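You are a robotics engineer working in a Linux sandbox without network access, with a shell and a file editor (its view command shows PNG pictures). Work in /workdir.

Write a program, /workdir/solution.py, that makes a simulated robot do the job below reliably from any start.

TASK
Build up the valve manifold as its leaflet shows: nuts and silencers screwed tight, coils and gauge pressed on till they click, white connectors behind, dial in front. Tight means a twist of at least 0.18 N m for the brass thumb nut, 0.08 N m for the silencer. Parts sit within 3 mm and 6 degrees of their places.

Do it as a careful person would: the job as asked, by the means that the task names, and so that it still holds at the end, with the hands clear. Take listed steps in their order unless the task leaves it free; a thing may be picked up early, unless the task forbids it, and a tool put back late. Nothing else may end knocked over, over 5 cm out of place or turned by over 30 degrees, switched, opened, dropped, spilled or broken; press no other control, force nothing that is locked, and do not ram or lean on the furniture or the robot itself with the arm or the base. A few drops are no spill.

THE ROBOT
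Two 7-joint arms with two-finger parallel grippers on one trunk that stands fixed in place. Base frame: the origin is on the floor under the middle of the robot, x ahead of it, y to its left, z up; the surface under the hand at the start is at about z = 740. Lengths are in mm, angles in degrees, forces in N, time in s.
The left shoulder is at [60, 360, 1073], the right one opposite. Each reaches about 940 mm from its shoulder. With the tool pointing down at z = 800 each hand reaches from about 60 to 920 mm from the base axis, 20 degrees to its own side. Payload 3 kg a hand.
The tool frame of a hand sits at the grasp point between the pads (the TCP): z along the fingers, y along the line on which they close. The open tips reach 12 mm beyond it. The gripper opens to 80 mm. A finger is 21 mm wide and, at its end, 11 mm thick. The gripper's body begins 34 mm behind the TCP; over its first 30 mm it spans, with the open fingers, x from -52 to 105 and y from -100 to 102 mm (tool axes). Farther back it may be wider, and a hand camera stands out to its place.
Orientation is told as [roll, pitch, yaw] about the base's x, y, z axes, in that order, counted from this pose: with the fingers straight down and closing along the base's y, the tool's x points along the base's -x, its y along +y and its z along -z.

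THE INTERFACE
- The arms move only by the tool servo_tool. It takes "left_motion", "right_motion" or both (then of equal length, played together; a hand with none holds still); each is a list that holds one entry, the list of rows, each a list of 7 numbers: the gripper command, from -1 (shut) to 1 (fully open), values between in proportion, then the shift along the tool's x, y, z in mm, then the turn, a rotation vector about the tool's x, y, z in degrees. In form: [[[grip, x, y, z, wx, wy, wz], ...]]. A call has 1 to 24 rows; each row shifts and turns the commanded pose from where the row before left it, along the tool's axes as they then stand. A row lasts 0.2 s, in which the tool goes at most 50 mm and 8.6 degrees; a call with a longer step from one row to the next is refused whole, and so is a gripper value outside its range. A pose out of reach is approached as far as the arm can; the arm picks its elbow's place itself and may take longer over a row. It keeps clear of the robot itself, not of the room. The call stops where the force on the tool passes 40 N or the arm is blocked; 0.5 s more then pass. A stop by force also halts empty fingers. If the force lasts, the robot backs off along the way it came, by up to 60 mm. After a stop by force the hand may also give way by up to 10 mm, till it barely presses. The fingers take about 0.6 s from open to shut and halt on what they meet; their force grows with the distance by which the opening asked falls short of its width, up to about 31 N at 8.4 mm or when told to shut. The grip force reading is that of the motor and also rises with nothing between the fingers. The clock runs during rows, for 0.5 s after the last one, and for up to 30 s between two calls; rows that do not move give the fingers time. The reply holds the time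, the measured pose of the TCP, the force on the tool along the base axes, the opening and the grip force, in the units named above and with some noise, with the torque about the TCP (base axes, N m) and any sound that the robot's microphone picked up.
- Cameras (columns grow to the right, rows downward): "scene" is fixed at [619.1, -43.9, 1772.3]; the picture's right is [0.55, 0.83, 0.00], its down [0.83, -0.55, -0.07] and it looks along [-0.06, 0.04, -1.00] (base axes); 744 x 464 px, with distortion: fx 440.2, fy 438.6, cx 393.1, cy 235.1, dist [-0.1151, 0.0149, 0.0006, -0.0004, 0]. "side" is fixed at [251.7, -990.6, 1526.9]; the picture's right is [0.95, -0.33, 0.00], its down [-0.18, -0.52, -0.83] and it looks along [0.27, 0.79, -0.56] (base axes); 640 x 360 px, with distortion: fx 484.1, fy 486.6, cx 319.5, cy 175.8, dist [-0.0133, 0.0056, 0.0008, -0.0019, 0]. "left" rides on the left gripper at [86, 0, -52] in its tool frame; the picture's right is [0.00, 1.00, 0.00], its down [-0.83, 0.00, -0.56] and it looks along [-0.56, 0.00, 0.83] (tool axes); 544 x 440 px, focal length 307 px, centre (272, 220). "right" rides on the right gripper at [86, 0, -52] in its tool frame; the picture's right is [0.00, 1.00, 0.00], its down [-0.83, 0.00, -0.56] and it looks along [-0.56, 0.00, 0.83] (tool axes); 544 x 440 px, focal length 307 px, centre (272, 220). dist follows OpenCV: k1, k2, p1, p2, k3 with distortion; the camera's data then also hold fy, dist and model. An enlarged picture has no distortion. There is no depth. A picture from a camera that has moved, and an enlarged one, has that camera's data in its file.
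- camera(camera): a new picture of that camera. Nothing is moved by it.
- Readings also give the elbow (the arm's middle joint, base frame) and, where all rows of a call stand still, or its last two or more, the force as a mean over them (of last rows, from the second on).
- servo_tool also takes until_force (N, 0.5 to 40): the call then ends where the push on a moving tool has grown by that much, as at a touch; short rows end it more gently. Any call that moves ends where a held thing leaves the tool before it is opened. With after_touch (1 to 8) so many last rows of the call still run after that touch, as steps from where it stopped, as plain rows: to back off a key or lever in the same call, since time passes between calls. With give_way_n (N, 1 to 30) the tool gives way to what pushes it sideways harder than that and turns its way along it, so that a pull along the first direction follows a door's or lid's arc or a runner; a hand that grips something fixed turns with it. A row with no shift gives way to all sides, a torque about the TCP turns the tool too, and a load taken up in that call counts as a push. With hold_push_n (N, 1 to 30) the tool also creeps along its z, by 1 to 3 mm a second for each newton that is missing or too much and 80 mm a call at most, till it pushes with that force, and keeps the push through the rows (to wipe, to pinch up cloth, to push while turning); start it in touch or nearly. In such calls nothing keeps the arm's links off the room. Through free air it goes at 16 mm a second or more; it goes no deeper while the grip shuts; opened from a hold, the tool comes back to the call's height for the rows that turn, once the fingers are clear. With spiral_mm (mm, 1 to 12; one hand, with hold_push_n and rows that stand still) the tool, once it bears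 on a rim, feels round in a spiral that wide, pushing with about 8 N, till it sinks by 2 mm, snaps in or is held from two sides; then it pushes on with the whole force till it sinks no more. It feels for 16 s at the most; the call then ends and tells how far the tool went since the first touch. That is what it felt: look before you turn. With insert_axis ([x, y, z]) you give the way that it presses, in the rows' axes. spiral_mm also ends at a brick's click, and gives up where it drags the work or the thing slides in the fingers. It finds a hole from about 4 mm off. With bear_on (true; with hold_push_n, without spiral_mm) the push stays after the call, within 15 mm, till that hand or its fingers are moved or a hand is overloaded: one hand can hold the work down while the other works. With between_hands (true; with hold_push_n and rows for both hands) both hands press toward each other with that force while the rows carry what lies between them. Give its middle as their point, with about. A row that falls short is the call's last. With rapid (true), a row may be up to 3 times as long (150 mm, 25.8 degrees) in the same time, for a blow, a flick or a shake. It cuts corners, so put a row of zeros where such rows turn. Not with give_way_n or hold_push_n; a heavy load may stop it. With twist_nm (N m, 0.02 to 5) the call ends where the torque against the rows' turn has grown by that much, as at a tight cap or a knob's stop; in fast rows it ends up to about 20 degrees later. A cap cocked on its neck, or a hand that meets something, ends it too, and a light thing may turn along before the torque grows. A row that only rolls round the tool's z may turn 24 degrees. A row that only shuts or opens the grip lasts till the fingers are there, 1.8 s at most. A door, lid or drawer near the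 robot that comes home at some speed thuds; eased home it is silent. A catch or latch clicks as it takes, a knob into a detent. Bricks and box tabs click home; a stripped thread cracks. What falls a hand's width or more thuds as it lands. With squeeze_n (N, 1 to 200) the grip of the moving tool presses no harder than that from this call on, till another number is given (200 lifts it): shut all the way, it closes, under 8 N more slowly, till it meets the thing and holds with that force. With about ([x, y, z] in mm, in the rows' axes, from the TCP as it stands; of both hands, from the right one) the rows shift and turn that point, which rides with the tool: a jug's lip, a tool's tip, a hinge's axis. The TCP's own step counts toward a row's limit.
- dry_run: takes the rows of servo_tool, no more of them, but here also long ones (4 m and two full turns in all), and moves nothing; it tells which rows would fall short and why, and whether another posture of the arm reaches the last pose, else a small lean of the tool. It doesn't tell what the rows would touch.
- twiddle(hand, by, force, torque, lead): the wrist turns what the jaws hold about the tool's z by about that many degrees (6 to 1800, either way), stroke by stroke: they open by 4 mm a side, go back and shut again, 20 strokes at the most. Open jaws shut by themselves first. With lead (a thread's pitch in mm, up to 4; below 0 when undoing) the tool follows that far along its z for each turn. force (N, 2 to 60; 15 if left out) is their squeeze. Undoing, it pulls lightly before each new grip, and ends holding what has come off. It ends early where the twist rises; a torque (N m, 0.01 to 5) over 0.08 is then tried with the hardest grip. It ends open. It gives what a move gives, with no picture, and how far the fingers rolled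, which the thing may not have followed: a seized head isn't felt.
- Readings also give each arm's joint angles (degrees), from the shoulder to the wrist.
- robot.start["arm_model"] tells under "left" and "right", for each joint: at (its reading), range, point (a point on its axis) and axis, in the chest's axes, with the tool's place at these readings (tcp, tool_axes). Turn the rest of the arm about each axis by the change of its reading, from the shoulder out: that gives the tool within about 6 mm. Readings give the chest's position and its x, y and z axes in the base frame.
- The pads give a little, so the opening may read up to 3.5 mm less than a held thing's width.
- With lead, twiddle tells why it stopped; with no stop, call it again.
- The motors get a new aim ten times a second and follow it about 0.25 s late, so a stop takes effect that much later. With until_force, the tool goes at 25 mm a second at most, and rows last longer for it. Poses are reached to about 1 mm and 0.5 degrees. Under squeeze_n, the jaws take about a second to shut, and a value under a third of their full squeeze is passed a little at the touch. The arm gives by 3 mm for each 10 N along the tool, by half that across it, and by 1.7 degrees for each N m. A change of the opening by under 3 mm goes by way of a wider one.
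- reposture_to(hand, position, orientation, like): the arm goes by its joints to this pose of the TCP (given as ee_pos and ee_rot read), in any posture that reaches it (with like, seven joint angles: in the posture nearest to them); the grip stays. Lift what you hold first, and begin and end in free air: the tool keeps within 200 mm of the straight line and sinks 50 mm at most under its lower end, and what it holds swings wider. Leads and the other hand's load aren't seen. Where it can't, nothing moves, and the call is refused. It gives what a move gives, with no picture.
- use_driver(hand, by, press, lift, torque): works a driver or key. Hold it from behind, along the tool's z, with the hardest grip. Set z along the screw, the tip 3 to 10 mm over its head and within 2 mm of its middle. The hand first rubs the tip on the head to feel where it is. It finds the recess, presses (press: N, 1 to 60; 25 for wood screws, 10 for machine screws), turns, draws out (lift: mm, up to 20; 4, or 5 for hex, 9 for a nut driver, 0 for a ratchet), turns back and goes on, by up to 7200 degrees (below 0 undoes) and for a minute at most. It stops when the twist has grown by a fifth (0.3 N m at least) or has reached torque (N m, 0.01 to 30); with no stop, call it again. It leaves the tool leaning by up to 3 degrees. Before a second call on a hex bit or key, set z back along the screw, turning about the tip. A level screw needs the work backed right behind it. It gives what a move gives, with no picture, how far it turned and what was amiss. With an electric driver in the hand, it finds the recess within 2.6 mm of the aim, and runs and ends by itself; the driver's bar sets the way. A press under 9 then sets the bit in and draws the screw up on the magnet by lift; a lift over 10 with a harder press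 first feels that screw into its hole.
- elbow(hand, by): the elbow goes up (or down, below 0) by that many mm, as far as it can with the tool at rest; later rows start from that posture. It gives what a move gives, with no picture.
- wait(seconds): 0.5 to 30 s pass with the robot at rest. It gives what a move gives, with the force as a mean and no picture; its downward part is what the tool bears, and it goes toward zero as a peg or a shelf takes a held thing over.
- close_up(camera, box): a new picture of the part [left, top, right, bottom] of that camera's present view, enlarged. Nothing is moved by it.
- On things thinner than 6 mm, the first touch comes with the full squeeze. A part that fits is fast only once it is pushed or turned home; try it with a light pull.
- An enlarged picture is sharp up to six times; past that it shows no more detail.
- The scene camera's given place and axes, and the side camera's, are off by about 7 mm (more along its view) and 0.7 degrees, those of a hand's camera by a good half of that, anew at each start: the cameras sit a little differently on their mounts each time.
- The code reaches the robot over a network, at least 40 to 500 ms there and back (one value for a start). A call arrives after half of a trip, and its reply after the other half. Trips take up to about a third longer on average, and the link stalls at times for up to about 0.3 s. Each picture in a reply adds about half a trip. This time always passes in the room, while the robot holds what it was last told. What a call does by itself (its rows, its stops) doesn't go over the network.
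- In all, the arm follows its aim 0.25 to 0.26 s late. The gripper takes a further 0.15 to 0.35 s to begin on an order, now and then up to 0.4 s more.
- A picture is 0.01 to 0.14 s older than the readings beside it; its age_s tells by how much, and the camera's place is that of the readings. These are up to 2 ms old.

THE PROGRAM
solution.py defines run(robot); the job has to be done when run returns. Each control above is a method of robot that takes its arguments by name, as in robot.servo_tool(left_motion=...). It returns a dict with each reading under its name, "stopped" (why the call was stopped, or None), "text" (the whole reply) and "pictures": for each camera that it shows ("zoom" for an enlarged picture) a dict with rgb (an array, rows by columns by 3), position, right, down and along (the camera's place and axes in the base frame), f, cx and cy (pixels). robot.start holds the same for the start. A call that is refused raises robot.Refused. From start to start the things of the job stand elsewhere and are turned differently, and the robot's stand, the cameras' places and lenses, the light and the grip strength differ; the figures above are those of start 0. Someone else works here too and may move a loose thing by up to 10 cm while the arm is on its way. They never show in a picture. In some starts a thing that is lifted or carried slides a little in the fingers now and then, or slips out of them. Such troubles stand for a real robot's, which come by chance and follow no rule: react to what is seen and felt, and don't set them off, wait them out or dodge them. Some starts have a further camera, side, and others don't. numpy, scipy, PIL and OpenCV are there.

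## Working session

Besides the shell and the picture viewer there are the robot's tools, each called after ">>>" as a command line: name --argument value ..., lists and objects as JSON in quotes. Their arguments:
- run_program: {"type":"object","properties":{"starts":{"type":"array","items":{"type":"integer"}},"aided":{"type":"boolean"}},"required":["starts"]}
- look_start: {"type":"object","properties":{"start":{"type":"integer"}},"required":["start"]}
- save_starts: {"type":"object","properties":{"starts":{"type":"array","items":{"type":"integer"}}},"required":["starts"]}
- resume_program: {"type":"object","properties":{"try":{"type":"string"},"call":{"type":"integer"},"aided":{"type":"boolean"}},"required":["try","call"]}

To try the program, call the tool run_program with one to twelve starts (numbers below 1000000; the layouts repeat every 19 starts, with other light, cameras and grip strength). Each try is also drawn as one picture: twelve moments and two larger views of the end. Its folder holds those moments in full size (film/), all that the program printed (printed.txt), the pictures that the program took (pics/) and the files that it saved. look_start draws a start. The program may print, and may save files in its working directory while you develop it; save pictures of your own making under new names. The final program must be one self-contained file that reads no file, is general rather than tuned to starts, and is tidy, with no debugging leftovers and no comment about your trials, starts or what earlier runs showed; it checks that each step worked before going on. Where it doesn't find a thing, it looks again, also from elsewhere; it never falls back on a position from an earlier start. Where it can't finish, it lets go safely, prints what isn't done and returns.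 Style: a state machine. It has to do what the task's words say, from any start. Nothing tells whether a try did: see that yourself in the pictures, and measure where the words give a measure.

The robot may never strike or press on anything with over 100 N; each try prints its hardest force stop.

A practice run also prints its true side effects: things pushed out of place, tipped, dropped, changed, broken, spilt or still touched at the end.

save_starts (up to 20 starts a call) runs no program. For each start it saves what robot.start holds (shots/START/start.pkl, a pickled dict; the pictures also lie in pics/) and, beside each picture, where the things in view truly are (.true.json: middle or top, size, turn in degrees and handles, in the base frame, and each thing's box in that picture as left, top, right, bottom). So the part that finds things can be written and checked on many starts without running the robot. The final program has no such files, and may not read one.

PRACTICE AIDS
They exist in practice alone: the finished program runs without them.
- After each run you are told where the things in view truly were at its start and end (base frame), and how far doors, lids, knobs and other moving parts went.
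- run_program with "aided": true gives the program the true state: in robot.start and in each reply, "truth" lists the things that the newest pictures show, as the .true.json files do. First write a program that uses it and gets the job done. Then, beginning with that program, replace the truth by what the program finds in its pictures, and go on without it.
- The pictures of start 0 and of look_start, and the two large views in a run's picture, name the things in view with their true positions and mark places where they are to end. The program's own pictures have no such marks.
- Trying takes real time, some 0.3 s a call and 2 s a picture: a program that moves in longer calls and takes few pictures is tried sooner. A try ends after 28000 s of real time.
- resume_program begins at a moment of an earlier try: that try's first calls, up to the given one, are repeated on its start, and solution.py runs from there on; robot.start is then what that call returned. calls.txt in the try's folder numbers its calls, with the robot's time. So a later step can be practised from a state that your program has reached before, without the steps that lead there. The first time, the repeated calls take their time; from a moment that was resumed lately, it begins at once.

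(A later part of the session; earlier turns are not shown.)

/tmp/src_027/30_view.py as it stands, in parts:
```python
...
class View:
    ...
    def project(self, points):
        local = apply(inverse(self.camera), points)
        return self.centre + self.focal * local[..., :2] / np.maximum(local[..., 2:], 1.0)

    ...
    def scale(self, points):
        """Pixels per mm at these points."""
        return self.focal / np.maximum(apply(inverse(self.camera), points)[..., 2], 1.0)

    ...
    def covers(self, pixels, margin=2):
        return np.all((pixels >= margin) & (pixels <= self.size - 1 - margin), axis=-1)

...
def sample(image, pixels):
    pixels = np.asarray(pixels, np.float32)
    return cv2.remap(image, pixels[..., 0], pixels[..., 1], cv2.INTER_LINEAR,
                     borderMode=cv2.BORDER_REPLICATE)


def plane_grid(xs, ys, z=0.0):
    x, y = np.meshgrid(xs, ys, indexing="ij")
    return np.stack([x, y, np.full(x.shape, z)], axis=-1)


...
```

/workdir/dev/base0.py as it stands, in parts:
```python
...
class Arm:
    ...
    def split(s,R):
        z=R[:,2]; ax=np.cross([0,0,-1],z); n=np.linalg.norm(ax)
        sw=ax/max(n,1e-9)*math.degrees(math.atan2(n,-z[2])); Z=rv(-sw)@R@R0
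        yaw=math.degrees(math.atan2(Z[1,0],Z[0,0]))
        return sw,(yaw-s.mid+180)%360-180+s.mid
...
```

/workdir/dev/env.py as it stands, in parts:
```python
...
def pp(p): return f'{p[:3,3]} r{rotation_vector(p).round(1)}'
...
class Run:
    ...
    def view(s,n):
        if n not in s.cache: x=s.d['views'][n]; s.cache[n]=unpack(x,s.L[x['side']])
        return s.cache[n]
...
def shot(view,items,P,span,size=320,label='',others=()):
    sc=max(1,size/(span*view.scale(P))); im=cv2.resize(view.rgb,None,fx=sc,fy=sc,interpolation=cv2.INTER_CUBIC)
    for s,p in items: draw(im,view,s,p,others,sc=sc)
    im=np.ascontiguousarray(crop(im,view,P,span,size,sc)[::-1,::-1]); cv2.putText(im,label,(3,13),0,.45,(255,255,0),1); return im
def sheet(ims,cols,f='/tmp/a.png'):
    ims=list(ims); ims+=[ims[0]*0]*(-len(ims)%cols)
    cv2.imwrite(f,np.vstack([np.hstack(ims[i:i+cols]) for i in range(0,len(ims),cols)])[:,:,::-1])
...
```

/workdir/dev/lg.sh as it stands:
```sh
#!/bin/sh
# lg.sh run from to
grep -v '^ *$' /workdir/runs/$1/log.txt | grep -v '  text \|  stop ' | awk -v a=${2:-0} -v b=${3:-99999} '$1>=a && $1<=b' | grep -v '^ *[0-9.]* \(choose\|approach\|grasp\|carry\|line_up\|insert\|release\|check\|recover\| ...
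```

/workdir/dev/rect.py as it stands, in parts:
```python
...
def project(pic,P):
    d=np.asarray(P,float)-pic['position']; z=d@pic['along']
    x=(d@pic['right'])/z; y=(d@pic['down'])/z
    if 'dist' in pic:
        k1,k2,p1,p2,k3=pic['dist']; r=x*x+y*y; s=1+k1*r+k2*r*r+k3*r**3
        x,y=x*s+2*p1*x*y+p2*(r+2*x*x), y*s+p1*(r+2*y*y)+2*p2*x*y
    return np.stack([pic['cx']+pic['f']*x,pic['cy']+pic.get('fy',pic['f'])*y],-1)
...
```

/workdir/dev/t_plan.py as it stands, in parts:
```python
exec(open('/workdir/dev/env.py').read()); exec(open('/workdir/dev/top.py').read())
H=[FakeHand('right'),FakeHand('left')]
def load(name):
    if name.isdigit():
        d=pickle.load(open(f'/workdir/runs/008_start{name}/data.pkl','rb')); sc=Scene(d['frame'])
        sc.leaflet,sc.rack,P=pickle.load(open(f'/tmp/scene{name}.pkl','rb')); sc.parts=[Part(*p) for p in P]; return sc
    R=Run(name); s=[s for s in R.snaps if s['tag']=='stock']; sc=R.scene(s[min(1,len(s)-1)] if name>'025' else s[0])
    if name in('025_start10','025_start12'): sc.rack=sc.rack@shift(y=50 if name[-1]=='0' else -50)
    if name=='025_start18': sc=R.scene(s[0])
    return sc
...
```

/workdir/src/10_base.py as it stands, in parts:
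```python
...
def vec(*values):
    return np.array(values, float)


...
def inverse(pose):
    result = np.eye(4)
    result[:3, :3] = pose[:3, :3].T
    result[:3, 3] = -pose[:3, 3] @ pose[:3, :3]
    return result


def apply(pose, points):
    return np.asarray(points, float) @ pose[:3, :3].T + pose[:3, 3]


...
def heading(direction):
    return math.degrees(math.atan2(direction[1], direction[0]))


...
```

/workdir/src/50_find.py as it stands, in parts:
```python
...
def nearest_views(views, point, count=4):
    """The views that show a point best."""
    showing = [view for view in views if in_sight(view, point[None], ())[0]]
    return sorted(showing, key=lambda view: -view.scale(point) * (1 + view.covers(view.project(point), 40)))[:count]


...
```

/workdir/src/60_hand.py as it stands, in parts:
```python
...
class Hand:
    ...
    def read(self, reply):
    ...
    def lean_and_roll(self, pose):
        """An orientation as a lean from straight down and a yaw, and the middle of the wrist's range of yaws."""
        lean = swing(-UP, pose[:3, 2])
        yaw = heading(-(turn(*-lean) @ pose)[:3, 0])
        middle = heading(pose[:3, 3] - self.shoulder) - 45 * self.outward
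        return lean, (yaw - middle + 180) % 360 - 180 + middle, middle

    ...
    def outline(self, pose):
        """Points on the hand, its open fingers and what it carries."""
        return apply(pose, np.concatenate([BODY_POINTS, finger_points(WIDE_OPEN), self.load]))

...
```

View /tmp/a.png

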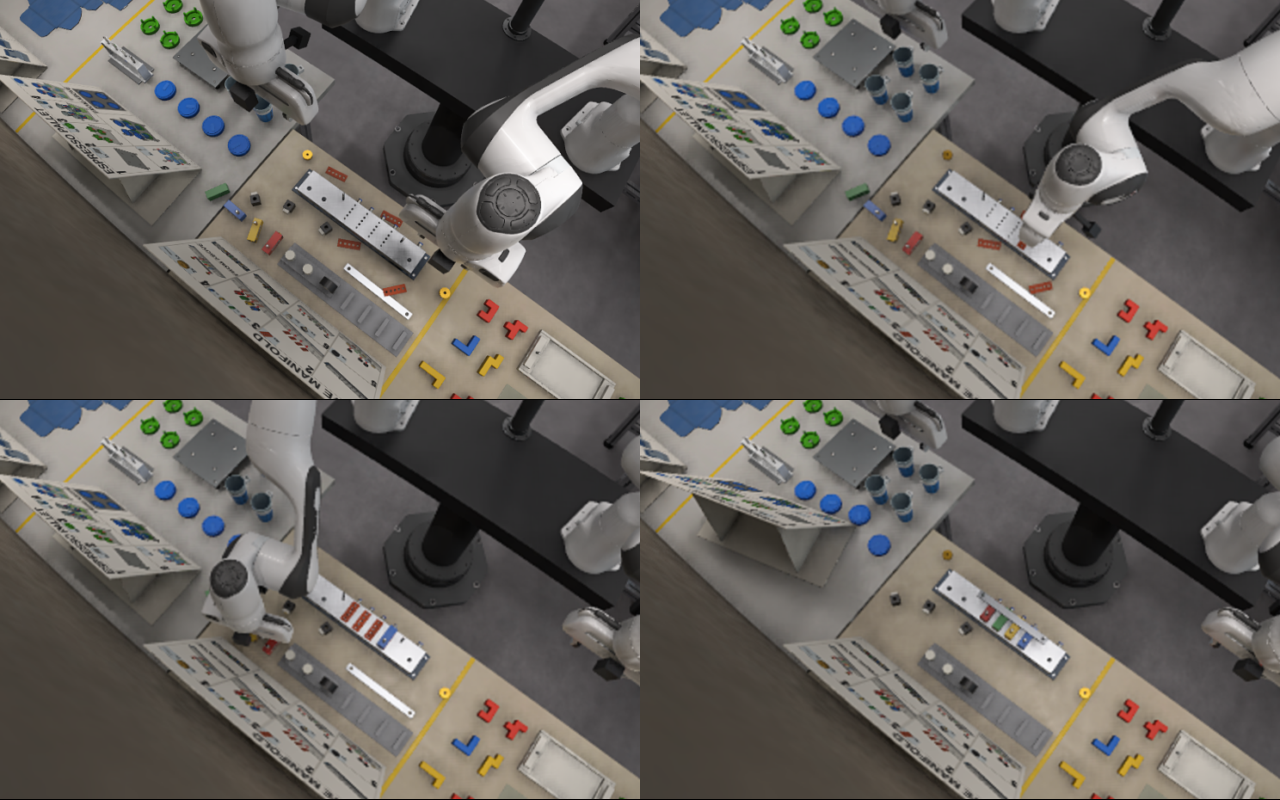

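```bash
cd /workdir; cat dev/rect.py; cat shots/2/pics/000_scene.json; python - <<'E'
import json,cv2,numpy as np
ims=[]
for n in range(19):
    c=json.load(open(f'shots/{n}/pics/000_scene.json')); im=cv2.imread(f'shots/{n}/pics/000_scene.png')
    R=np.array([c['right'],c['down'],c['along']]); p=np.array(c['position'])
    xs=np.arange(1050,420,-3.5); ys=np.arange(800,-800,-3.5)
    X,Y=np.meshgrid(xs,ys,indexing='ij'); P=np.stack([X,Y,X*0+740],-1)
    L=(P-p)@R.T; K=np.array([[c.get('fx',c.get('f')),0,c['cx']],[0,c['fy'],c['cy']],[0,0,1]])
    uv=cv2.projectPoints(L.reshape(-1,3),np.zeros(3),np.zeros(3),K,np.array(c['dist'],float))[0].reshape(*X.shape,2).astype(np.float32)
    o=cv2.remap(im,uv[...,0],uv[...,1],cv2.INTER_LINEAR); cv2.putText(o,str(n),(3,13),0,.5,(0,255,255),1); ims.append(o)
ims+=[ims[0]*0]*2
cv2.imwrite('/tmp/a.png',np.vstack([np.hstack(ims[i:i+3]) for i in range(0,21,3)]))
E
```

```text
import pickle,cv2,numpy as np,sys
sys.path.insert(0,'/workdir')
def project(pic,P):
    d=np.asarray(P,float)-pic['position']; z=d@pic['along']
    x=(d@pic['right'])/z; y=(d@pic['down'])/z
    if 'dist' in pic:
        k1,k2,p1,p2,k3=pic['dist']; r=x*x+y*y; s=1+k1*r+k2*r*r+k3*r**3
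        x,y=x*s+2*p1*x*y+p2*(r+2*x*x), y*s+p1*(r+2*y*y)+2*p2*x*y
    return np.stack([pic['cx']+pic['f']*x,pic['cy']+pic.get('fy',pic['f'])*y],-1)
def rect(pic,x0,x1,y0,y1,z,res):
    xs=np.arange(x1,x0,-res); ys=np.arange(y1,y0,-res)
    X,Y=np.meshgrid(xs,ys,indexing='ij')
    uv=project(pic,np.stack([X,Y,np.full_like(X,z,dtype=float)],-1)).astype(np.float32)
    return cv2.remap(pic['rgb'],uv[...,0],uv[...,1],cv2.INTER_CUBIC)
{"position": [831.9, -245.5, 1707.7], "right": [0.8228, 0.5684, 0.0], "down": [0.5413, -0.7836, -0.3048], "along": [-0.1732, 0.2508, -0.9524], "f": 482.0, "cx": 393.1, "cy": 235.1, "fy": 480.2, "dist": [-0.1151, 0.0149, 0.0006, -0.0004, 0], "model": "radial", "age_s": 0.115}
```

View /tmp/a.png

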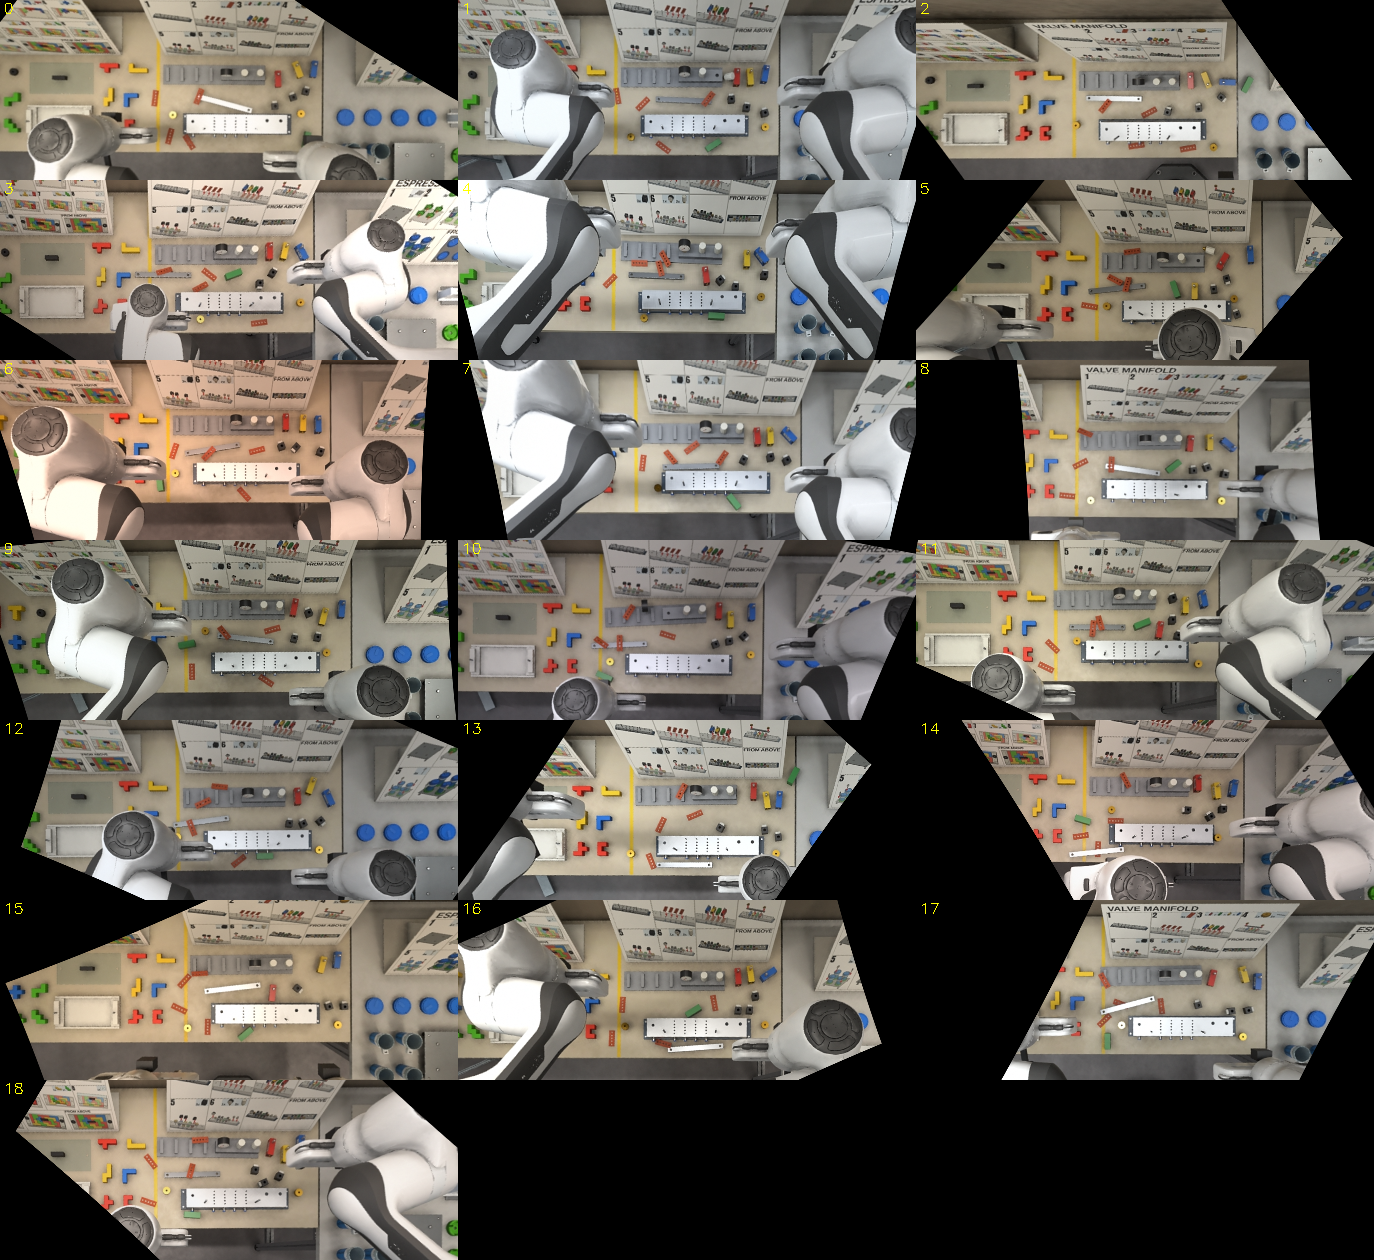

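```bash
cd /workdir; cat > /tmp/n1.py <<'E'
exec(open('/workdir/dev/env.py').read())
ims=[]
seen=set()
for d in sorted(glob.glob('runs/0[23]*_start*/data.pkl'))[::-1]:
    name=d.split('/')[1]; L=int(name.split('start')[1])%19
    if L in seen: continue
    try: R=Run(name); s=[s for s in R.snaps if s['tag']=='stock'][0]
    except Exception as e: continue
    seen.add(L)
    row=[]
    for sign in (1,-1):
        g=plane_grid(np.arange(300,40,-2),np.arange(330,560,2)*sign if sign<0 else np.arange(560,330,-2),-32)
        P=apply(R.F,g); best=None
        vs=[R.view(n) for n in s['views']]
        v=max(vs,key=lambda v:v.covers(v.project(P)).mean()+0.0003*v.scale(P.mean((0,1))))
        im=sample(v.rgb,v.project(P)).copy(); im[~v.covers(v.project(P))]=0
        for k in range(0,130,25): im[k,::3]=(255,0,0)
        for y in (400,450,500): im[::3,(y-330)//2 if sign<0 else (560-y)//2]=(255,0,0)
        row.append(im)
    im=np.hstack(row); cv2.putText(im,f'{L} {R.F[:2,3].round()} {heading(R.F[:3,0]):.1f}',(3,125),0,.4,(0,0,255),1); ims.append((L,im))
sheet([i for _,i in sorted(ims,key=lambda x:x[0])],5)
print(sorted(seen))
E
OMP_NUM_THREADS=1 python /tmp/n1.py
cat > /tmp/n2.py <<'E'
exec(open('/workdir/dev/env.py').read())
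R=Run('030_start21')
for n in (63,64,68,69,73,74,78,79):
    v=R.view(n); h=R.hands[0]; o=apply(inverse(R.F),h.outline(v.tool)); o=o[o[:,1]<-380]
    print(n,pp(inverse(R.F)@v.tool),h.lean_and_roll(v.tool)[1], o.min(0) if len(o) else '',o.max(0) if len(o) else '')
sheet([R.view(n).rgb[::-1,::-1] for n in (63,64,73,74)],2,'/tmp/b.png')
E
OMP_NUM_THREADS=1 python /tmp/n2.py
```

```text
[0, 1, 2, 3, 4, 5, 6, 7, 8, 9, 10, 11, 12, 13, 14, 15, 16, 17, 18]
63 [ 161.6  -322.3    99.99] r[-127.   127.3    0.1] 89.85127888511347 [  89.28 -430.58  146.65] [ 233.32 -380.1   249.88]
64 [ 150.5  -282.97   86.44] r[178.3  -4.1  23.8] 177.36273516996636 [  88.2  -385.96  109.96] [ 166.2  -382.72  199.98]
68 [ 158.35 -179.6    97.82] r[ -89.8 -155.7   -0.2] -59.9796505268867  
69 [ 174.39 -211.39   85.09] r[-32.5 169.7   2.1] 21.683888068234687  
73 [ 182.98 -371.82   95.97] r[-173.6   46.6   -0.4] 149.95266804381293 [  83.81 -475.48   83.66] [ 284.24 -380.11  396.12]
74 [ 154.92 -354.2    84.21] r[-93.  153.9  -0.1] 62.25178537044961 [  57.27 -457.31   72.27] [ 249.77 -381.09  384.26]
78 [ 148.43 -188.07  100.67] r[  90.  -155.8    0.2] 60.019089055293676  
79 [ 159.3  -158.63   87.72] r[-175.8   -2.3  -35.1] 181.45431202754335  
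```

View /tmp/a.png

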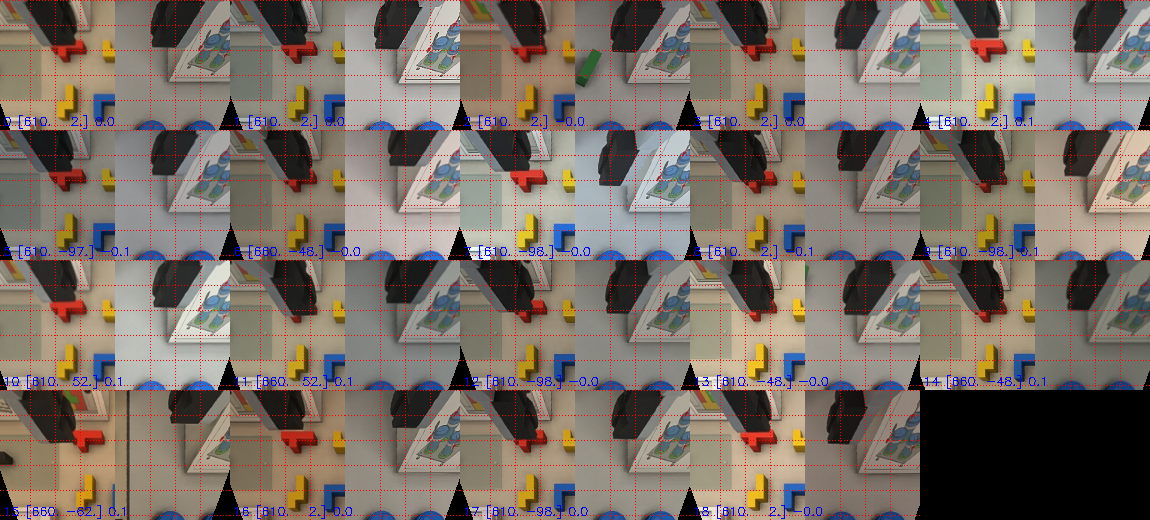

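View /tmp/b.png

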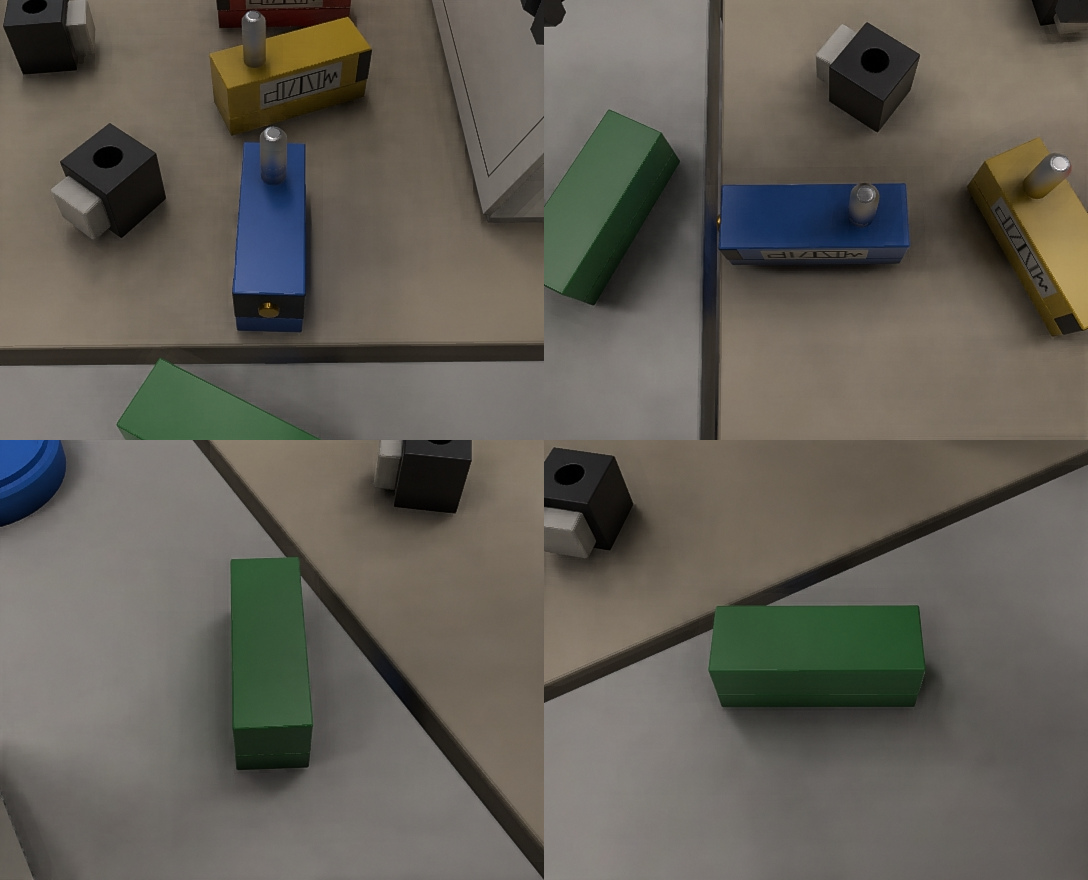

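```bash
cd /workdir; grep -n 'gauge' runs/030_start29/log.txt | cut -c1-200 | head -40; cat runs/030_start29/printed.txt | head -30
```

```text
278: 870.5     found gauge [791.6 131.9 783. ] tilt 31 yaw -109
605:1823.7    14 gauge left cost 4.4 w 20 30 G [ -0.   -10.19  47.94] r[-110.4  110.4   29.6] lean 27 30 ASIDE [  12. -170.    0.] r[  0.   0. -90.] out  cpu 53.3
608:1866.6     SUBJ gauge GONE [173.12  74.29  -5.77] r[ -36.5    0.9 -110.1] d [0. 0. 0.] 0.0 a 0.08 v [126, 127]
609:1866.6 TROUBLE approach the gauge is not where it was expected
361 grasp: the fingers met something on their way down
613 grasp: the fingers missed the block
835 line_up: the red valve can't be lined up
1867 approach: the gauge is not where it was expected
not done: the gauge at [  8. 127.   0.] on the manifold
not done: the silencer at [  12. -124.    0.] on the manifold
not done: the silencer at [  12. -170.    0.] on the manifold
```

```bash
cd /workdir; grep -n 'stock\|found' runs/030_start29/log.txt | cut -c1-170 | head -60; python - <<'E'
exec(open('/workdir/dev/env.py').read())
R=Run('030_start29'); print(R.F[:3,3])
s=[s for s in R.snaps if s['tag']=='stock']
ims=[]
P=vec(795,150,765)
for k in (0,1,4,len(s)-2,len(s)-1):
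    vs=nearest_views([R.view(n) for n in s[k]['views']],P,3)
    for v in vs: ims.append(shot(v,[],P,130,300,f'{s[k]["t"]:.0f}'))
ims+=[shot(R.view(n),[],P,130,300,str(n)) for n in (126,127)]
sheet(ims,5)
E
```

```text
7:  97.9     found blue valve [ 792.9 -220.4  761. ] tilt 0 yaw 0
8:  97.9     found yellow valve [ 765.4 -146.   761.2] tilt 2 yaw 2
9:  97.9     found red valve [ 795.7 -105.6  759.9] tilt 2 yaw -1
10:  97.9     found block [564.8 287.5 752. ] tilt 0 yaw 67
11:  97.9     found gasket [713.7  69.6 740.9] tilt 0 yaw 73
12:  97.9     found gasket [682.5 236.9 749.3] tilt 1 yaw 1
13:  97.9     found gasket [684.  301.4 748.9] tilt 18 yaw -126
14:  97.9     found gasket [790.5 204.8 749.9] tilt 10 yaw 150
15:  97.9     found nut [ 646.4 -219.5  747.5] tilt 0 yaw -131
16:  97.9     found nut [616.3 269.2 747.5] tilt 0 yaw 10
17:  97.9     found coil [ 695.3 -143.2  752. ] tilt 0 yaw 9
18:  97.9     found coil [684.  -94.7 752. ] tilt 0 yaw 22
19:  97.9     found coil [ 708.7 -196.7  752. ] tilt 0 yaw -134
20:  97.9     found silencer [788.2   8.4 773. ] tilt 0 yaw 1
21:  97.9     found silencer [791.2 -43.7 773. ] tilt 0 yaw -88
22:  97.9     found bar [676.9 238.8 744. ] tilt 0 yaw -177
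23:  97.9     stock 16 rack [178.33 -44.12 -12.45] r[-0.  -0.1  3.2] leaflet [232.   0. -32.] r[ 0. 18.  0.] cpu 95 v [13, 14, 15, 16, 17, 18, 19, 20]
28: 142.3     stock 16 rack [178.33 -44.12 -12.45] r[-0.  -0.1  3.2] leaflet [232.   0. -32.] r[ 0. 18.  0.] cpu 16 v [21, 22, 23]
103: 381.3     stock 16 rack [178.33 -44.12 -12.45] r[-0.  -0.1  3.2] leaflet [232.   0. -32.] r[ 0. 18.  0.] cpu 10 v [41, 42, 43]
178: 630.6     found block [639.1 336.  752. ] tilt 0 yaw -71
179: 630.6     stock 16 rack [178.33 -44.12 -12.45] r[-0.  -0.1  3.2] leaflet [232.   0. -32.] r[ 0. 18.  0.] cpu 11 v [61, 62, 63]
277: 870.5     found red valve [ 792.3 -105.1  761. ] tilt 0 yaw -1
278: 870.5     found gauge [791.6 131.9 783. ] tilt 31 yaw -109
279: 870.5     stock 17 rack [178.33 -44.12 -12.45] r[-0.  -0.1  3.2] leaflet [232.   0. -32.] r[ 0. 18.  0.] cpu 26 v [75, 76, 77]
297: 965.5     found red valve [ 566.6 -222.8  761. ] tilt 0 yaw -45
298: 965.5     stock 17 rack [178.33 -44.12 -12.45] r[-0.  -0.1  3.2] leaflet [232.   0. -32.] r[ 0. 18.  0.] cpu 9 v [80, 81, 82]
614:1883.5     stock 16 rack [178.33 -44.12 -12.45] r[-0.  -0.1  3.2] leaflet [232.   0. -32.] r[ 0. 18.  0.] cpu 11 v [128, 129, 130]
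620:1925.0     stock 16 rack [178.35 -43.95 -12.5 ] r[-0.  -0.2  3.2] leaflet [236.   0. -32.] r[ 0. 18.  0.] cpu 46 v [131, 132, 133, 134, 135, 136, 137, 138]
626:1981.5     stock 16 rack [178.22 -44.02 -12.47] r[-0.  -0.3  3.1] leaflet [234.   0. -32.] r[ 0. 18.  0.] cpu 68 v [139, 140, 141, 142, 143, 144, 145, 146]
632:2037.4     stock 16 rack [178.29 -44.21 -12.48] r[-0.  -0.4  3.1] leaflet [232.   0. -32.] r[ 0. 18.  0.] cpu 42 v [147, 148, 149, 150, 151, 152, 153, 154]
638:2094.2     stock 16 rack [178.11 -44.05 -12.45] r[-0.1 -0.5  3.1] leaflet [232.   0. -32.] r[ 0. 18.  0.] cpu 43 v [155, 156, 157, 158, 159, 160, 161, 162]
643:2151.9     stock 16 rack [178.37 -44.12 -12.47] r[-0.  -0.5  3.1] leaflet [232.   0. -32.] r[ 0. 18.  0.] cpu 43 v [163, 164, 165, 166, 167, 168, 169, 170]
648:2209.7     stock 16 rack [178.22 -44.21 -12.44] r[-0.1 -0.6  3.2] leaflet [232.   0. -32.] r[ 0. 18.  0.] cpu 41 v [171, 172, 173, 174, 175, 176, 177, 178]
653:2267.2     stock 16 rack [178.09 -44.07 -12.43] r[-0.1 -0.7  3.1] leaflet [232.   0. -32.] r[ 0. 18.  0.] cpu 42 v [179, 180, 181, 182, 183, 184, 185, 186]
659:2322.1     stock 16 rack [178.4  -44.17 -12.46] r[-0.1 -0.8  3.2] leaflet [234.   0. -32.] r[ 0. 18.  0.] cpu 65 v [187, 188, 189, 190, 191, 192, 193, 194]
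664:2378.3     stock 16 rack [178.19 -43.98 -12.45] r[-0.1 -0.8  3.1] leaflet [232.   0. -32.] r[ 0. 18.  0.] cpu 42 v [195, 196, 197, 198, 199, 200, 201, 202]
670:2441.0     stock 16 rack [178.32 -44.03 -12.55] r[-0.1 -0.9  3.2] leaflet [232.   0. -32.] r[ 0. 18.  0.] cpu 46 v [203, 204, 205, 206, 207, 208, 209, 210]
676:2497.0     stock 16 rack [178.3  -44.01 -12.52] r[-0.1 -0.9  3.1] leaflet [232.   0. -32.] r[ 0. 18.  0.] cpu 44 v [211, 212, 213, 214, 215, 216, 217, 218]
682:2554.1     stock 16 rack [178.46 -44.07 -12.6 ] r[-0.  -1.   3.2] leaflet [232.   0. -32.] r[ 0. 18.  0.] cpu 45 v [219, 220, 221, 222, 223, 224, 225, 226]
687:2612.0     stock 16 rack [178.4  -43.89 -12.62] r[-0.  -1.   3.3] leaflet [232.   0. -32.] r[ 0. 18.  0.] cpu 42 v [227, 228, 229, 230, 231, 232, 233, 234]
692:2668.8     stock 16 rack [178.58 -44.05 -12.7 ] r[ 0.  -1.1  3.3] leaflet [232.   0. -32.] r[ 0. 18.  0.] cpu 44 v [235, 236, 237, 238, 239, 240, 241, 242]
698:2724.4     stock 16 rack [178.29 -44.13 -12.7 ] r[ 0.  -1.1  3.2] leaflet [232.   0. -32.] r[ 0. 18.  0.] cpu 46 v [243, 244, 245, 246, 247, 248, 249, 250]
704:2784.2     stock 16 rack [178.33 -44.08 -12.67] r[-0.  -1.1  3.2] leaflet [232.   0. -32.] r[ 0. 18.  0.] cpu 46 v [251, 252, 253, 254, 255, 256, 257, 258]
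[610.24  52.28 772.41]
```

View /tmp/a.png

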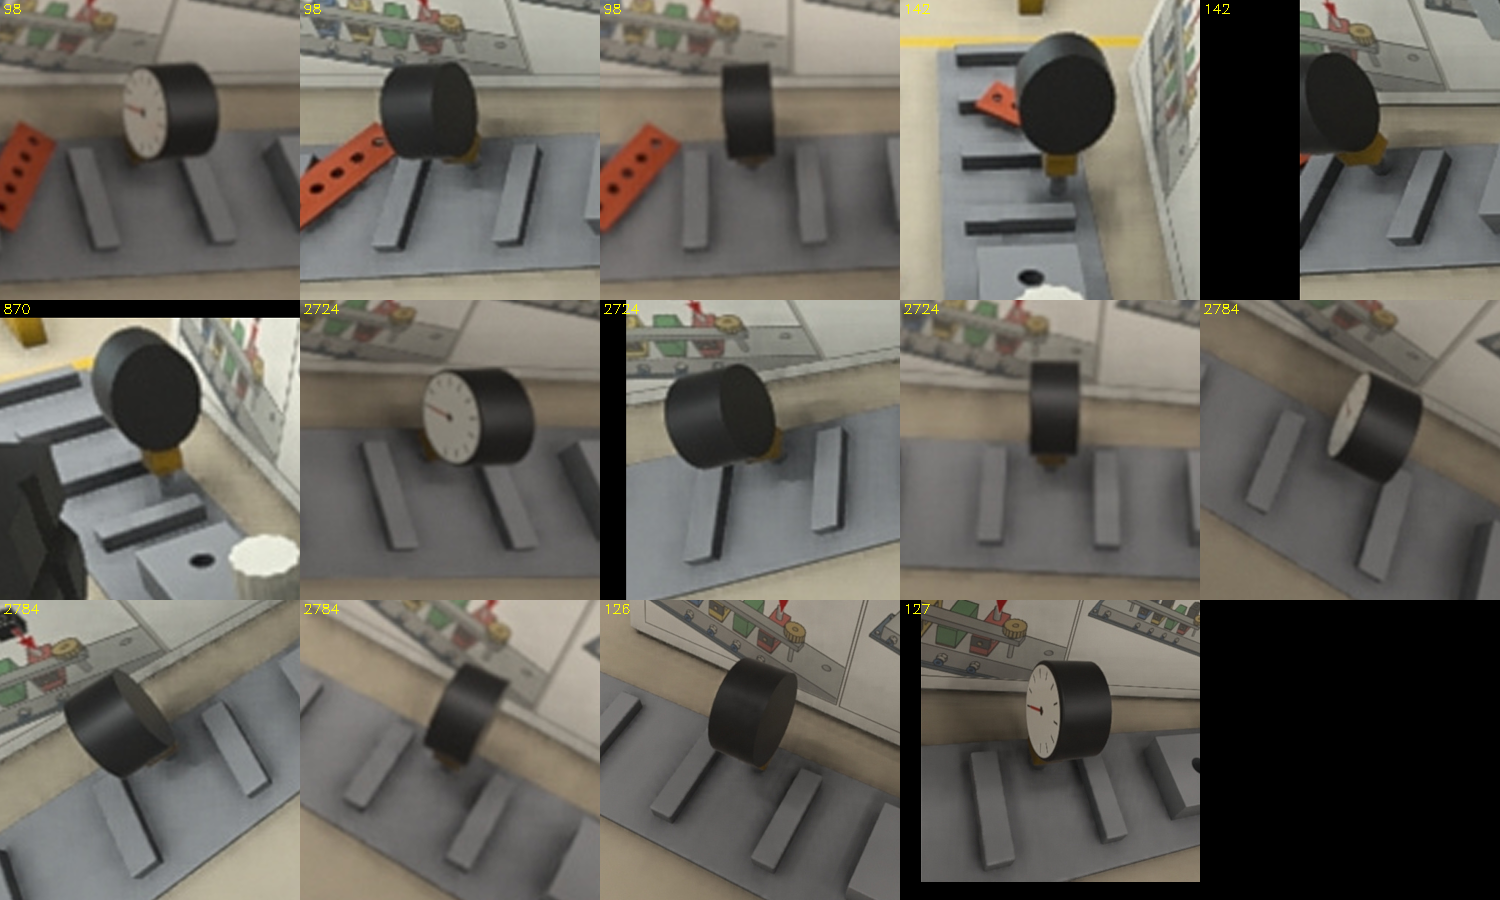

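```bash
cd /workdir; for f in runs/0[23]*_start*/log.txt; do n=$(grep -c 'left the tool\|TROUBLE.*slipped' $f); e=$(grep END $f | cut -c1-30); echo "$(basename $(dirname $f)) $n $e $(grep 'TROUBLE.*slipped\|TROUBLE.*come along\|TROUBLE.*turned too\|TROUBLE.*lined up' $f | sed 's/TROUBLE [a-z_]* the//' | tr -s ' ' | tr '\n' ';' | cut -c1-200)"; done
```

```text
020_start38 0  
020_start57 0  
021_start0 0  
021_start16 0  956.3 END real 1874 
021_start19 0 1266.7 END real 1773 1084.1 nut did not come along;1134.4 nut did not come along;1183.3 nut did not come along;1239.3 nut did not come along;
021_start2 0  664.8 END real 1119 
021_start3 0 1766.1 END real 2278 1241.0 nut did not come along;1301.9 nut did not come along;1369.6 nut did not come along;1448.0 nut did not come along;1529.7 nut did not come along;1620.4 nut did not come along;1720.6 nut did not c
021_start4 0  
021_start6 0 2222.3 END real 2927 1454.4 bar can't be lined up;1938.8 nut did not come along;1996.7 nut did not come along;2061.7 nut did not come along;2129.4 nut did not come along;2190.4 nut did not come along;
021_start9 0  878.0 END real 1824 
022_start0 0  
022_start1 0  
023_start0 0  
023_start1 0  
024_start1 0  
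025_start0 0 2189.8 END real 3006 
025_start10 0 1193.9 END real 2668 
025_start12 0 1006.6 END real 2373 
025_start13 0 3145.6 END real 4308 
025_start15 0  999.6 END real 1431  284.2 gasket can't be lined up; 487.4 gasket can't be lined up; 653.0 gasket can't be lined up; 813.8 gasket can't be lined up; 952.8 gasket has turned too far in the fingers;
025_start17 0 3274.8 END real 4325 
025_start18 0  897.9 END real 2230 
025_start3 0 3722.8 END real 5413 1046.4 red valve can't be lined up;
025_start4 0 3203.2 END real 4197 
025_start8 0 2098.3 END real 2841 
025_start9 0 2211.9 END real 3188 
026_start0 0  916.0 END real 900 
026_start3 0  989.2 END real 972 
026_start4 0 1181.2 END real 1061 
027_start1 0 2484.4 END real 2826 
027_start12 0 1230.1 END real 2407 
027_start14 0 1158.0 END real 2354 
027_start18 0 3183.1 END real 4033 
027_start5 0  921.8 END real 2098 
027_start7 1 3048.1 END real 4495 
028_start5 0  
029_start24 0 1575.9 END real 2903 
029_start31 0  940.1 END real 1418 
029_start33 0 1382.1 END real 2881 
030_start21 0 2404.5 END real 2854  493.8 gasket can't be lined up;
030_start25 3 2417.3 END real 3708  995.4 yellow valve slipped;
030_start29 0 2816.9 END real 4169  834.6 red valve can't be lined up;
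030_start30 3 1781.4 END real 3007  490.3 blue valve slipped;
030_start43 1 2592.9 END real 3173  344.4 gasket can't be lined up;1266.9 bar can't be lined up;
030_start52 2 2875.4 END real 3564  950.6 yellow valve slipped;1325.8 red valve can't be lined up;
```

```bash
cd /workdir; W=170 sh dev/lg.sh 030_start25 900 1030; grep -n 'left the tool' runs/030_start*/log.txt | cut -c1-220
```

```text
 904.4 feel 3 False miss [-0.73 -0.1 0.64] F [0.2 0.9 0.7] w 29.6
 907.9 grip 0 {'squeeze_n': 5} -> 19.9 4.2 [-0.5 0.1 -0.4]
 909.3 grip 0 {'squeeze_n': 200} -> 19.0 36.4 [ 0.4 0.6 -0.1]
 925.1 held d [-0.07 -0.06 0.02] r [-0. -0.2 -0. ] a 0.49 v 69
 930.9 feel 4 True miss [-0.24 -0.25 1.58] F [-0.7 -0.1 0.5] w 19.0
 930.9 at [-0.2 -0.3 0.07] r[-0.1 -0.1 0.1] 
 946.2 SUBJ blue valve [-0.04 54.21 2.04] r[ 0. -0. 0.1] d [-0.04 0.2 0.04] 0.1 a 0.53 v [70, 71]
 946.2 5 yellow valve right cost 1.1 w 20 30 G [-4. 0. 24.] r[ 0. 180. 0.] lean 0 0 out cpu 2.9
 946.2 joints [[38, 33, -8, 97, 6, 51, -33], [11, -23, -17, 153, -9, 49, 1]]
 960.8 SUBJ yellow valve [ 171.44 -217.09 -32.23] r[-0. -0. -2.2] d [-0.22 0.21 -0.02] 0.0 a 0.49 v [72, 73]
 960.8 5 yellow valve right cost 1.2 w 20 30 G [-4. 0. 24.] r[ 0. 180. 0.] lean 0 0 out cpu 2.5
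 974.3 feel 3 False miss [-0.3 0.25 0.29] F [ 0.7 0.2 -0.3] w 29.4
 978.0 grip 0 {'squeeze_n': 5} -> 19.9 3.7 [-0.3 -0.2 0.7]
 979.4 grip 0 {'squeeze_n': 200} -> 19.4 36.5 [ 0.1 -0.6 -0.1]
 985.3 feel 12 True miss [ 0.76 -0.15 0.03] F [0.2 0.2 0.7] w 0.0
 995.4 TROUBLE line_up the yellow valve slipped
1002.5 search
1017.5 also silencer [169.31 -98.73 -12.16] r[-0. -0. -2.1] d [-0.06 0.06 0. ] 90.1 a 0.35 v [74, 75, 76]
1017.5 also bar [ 78.87 12.37 -32.14] r[-0. -0. 7.8] d [ 0.3 -1.9 -0.62] 179.9 a 0.34 v [74, 75, 76]
1017.5 found yellow valve [ 799. -281.6 750.3] tilt 90 yaw -19
1017.5 stock 17 rack [170.7 -47.22 -12.14] r[ 0. -0.1 -0.1] leaflet [222. 0. -32.] r[ 0. 18. 0.] cpu 16 v [74, 75, 76]
1017.5 5 coil right cost 4.5 w 22 32 G [ 1.68 0. 17.6 ] r[176.5 0. 35.1] lean 22 23 ASIDE [ 71.28 211.28 -32.13] r[ 0. -0. 45.] out cpu 56.0
1017.5 joints [[73, 48, -39, 90, 8, 55, 98], [11, -23, -17, 153, -9, 49, 1]]
runs/030_start25/log.txt:227: 985.3       stop right stopped in row 6 (right hand): the held thing left the tool; the comma [0.2 0.2 0.7]
runs/030_start25/log.txt:333:1518.8       stop right stopped in row 7 (right hand): the held thing left the tool; the comma [ 0.6  0.9 -0.3]
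runs/030_start30/log.txt:124: 479.8       stop right stopped in row 6 (right hand): the held thing left the tool; the comma [ 0.2  0.7 -0.4]
runs/030_start30/log.txt:278:1328.3       stop right stopped in row 8 (right hand): the held thing left the tool; the comma [0.  0.3 0. ]
runs/030_start43/log.txt:447:1408.1       stop right stopped in row 3 (right hand): the held thing left the tool; the comma [ 0.1  0.4 -0.6]
runs/030_start52/log.txt:220: 940.5       stop right stopped in row 6 (right hand): the held thing left the tool; the comma [-0.2 -0.2 -0.9]
```

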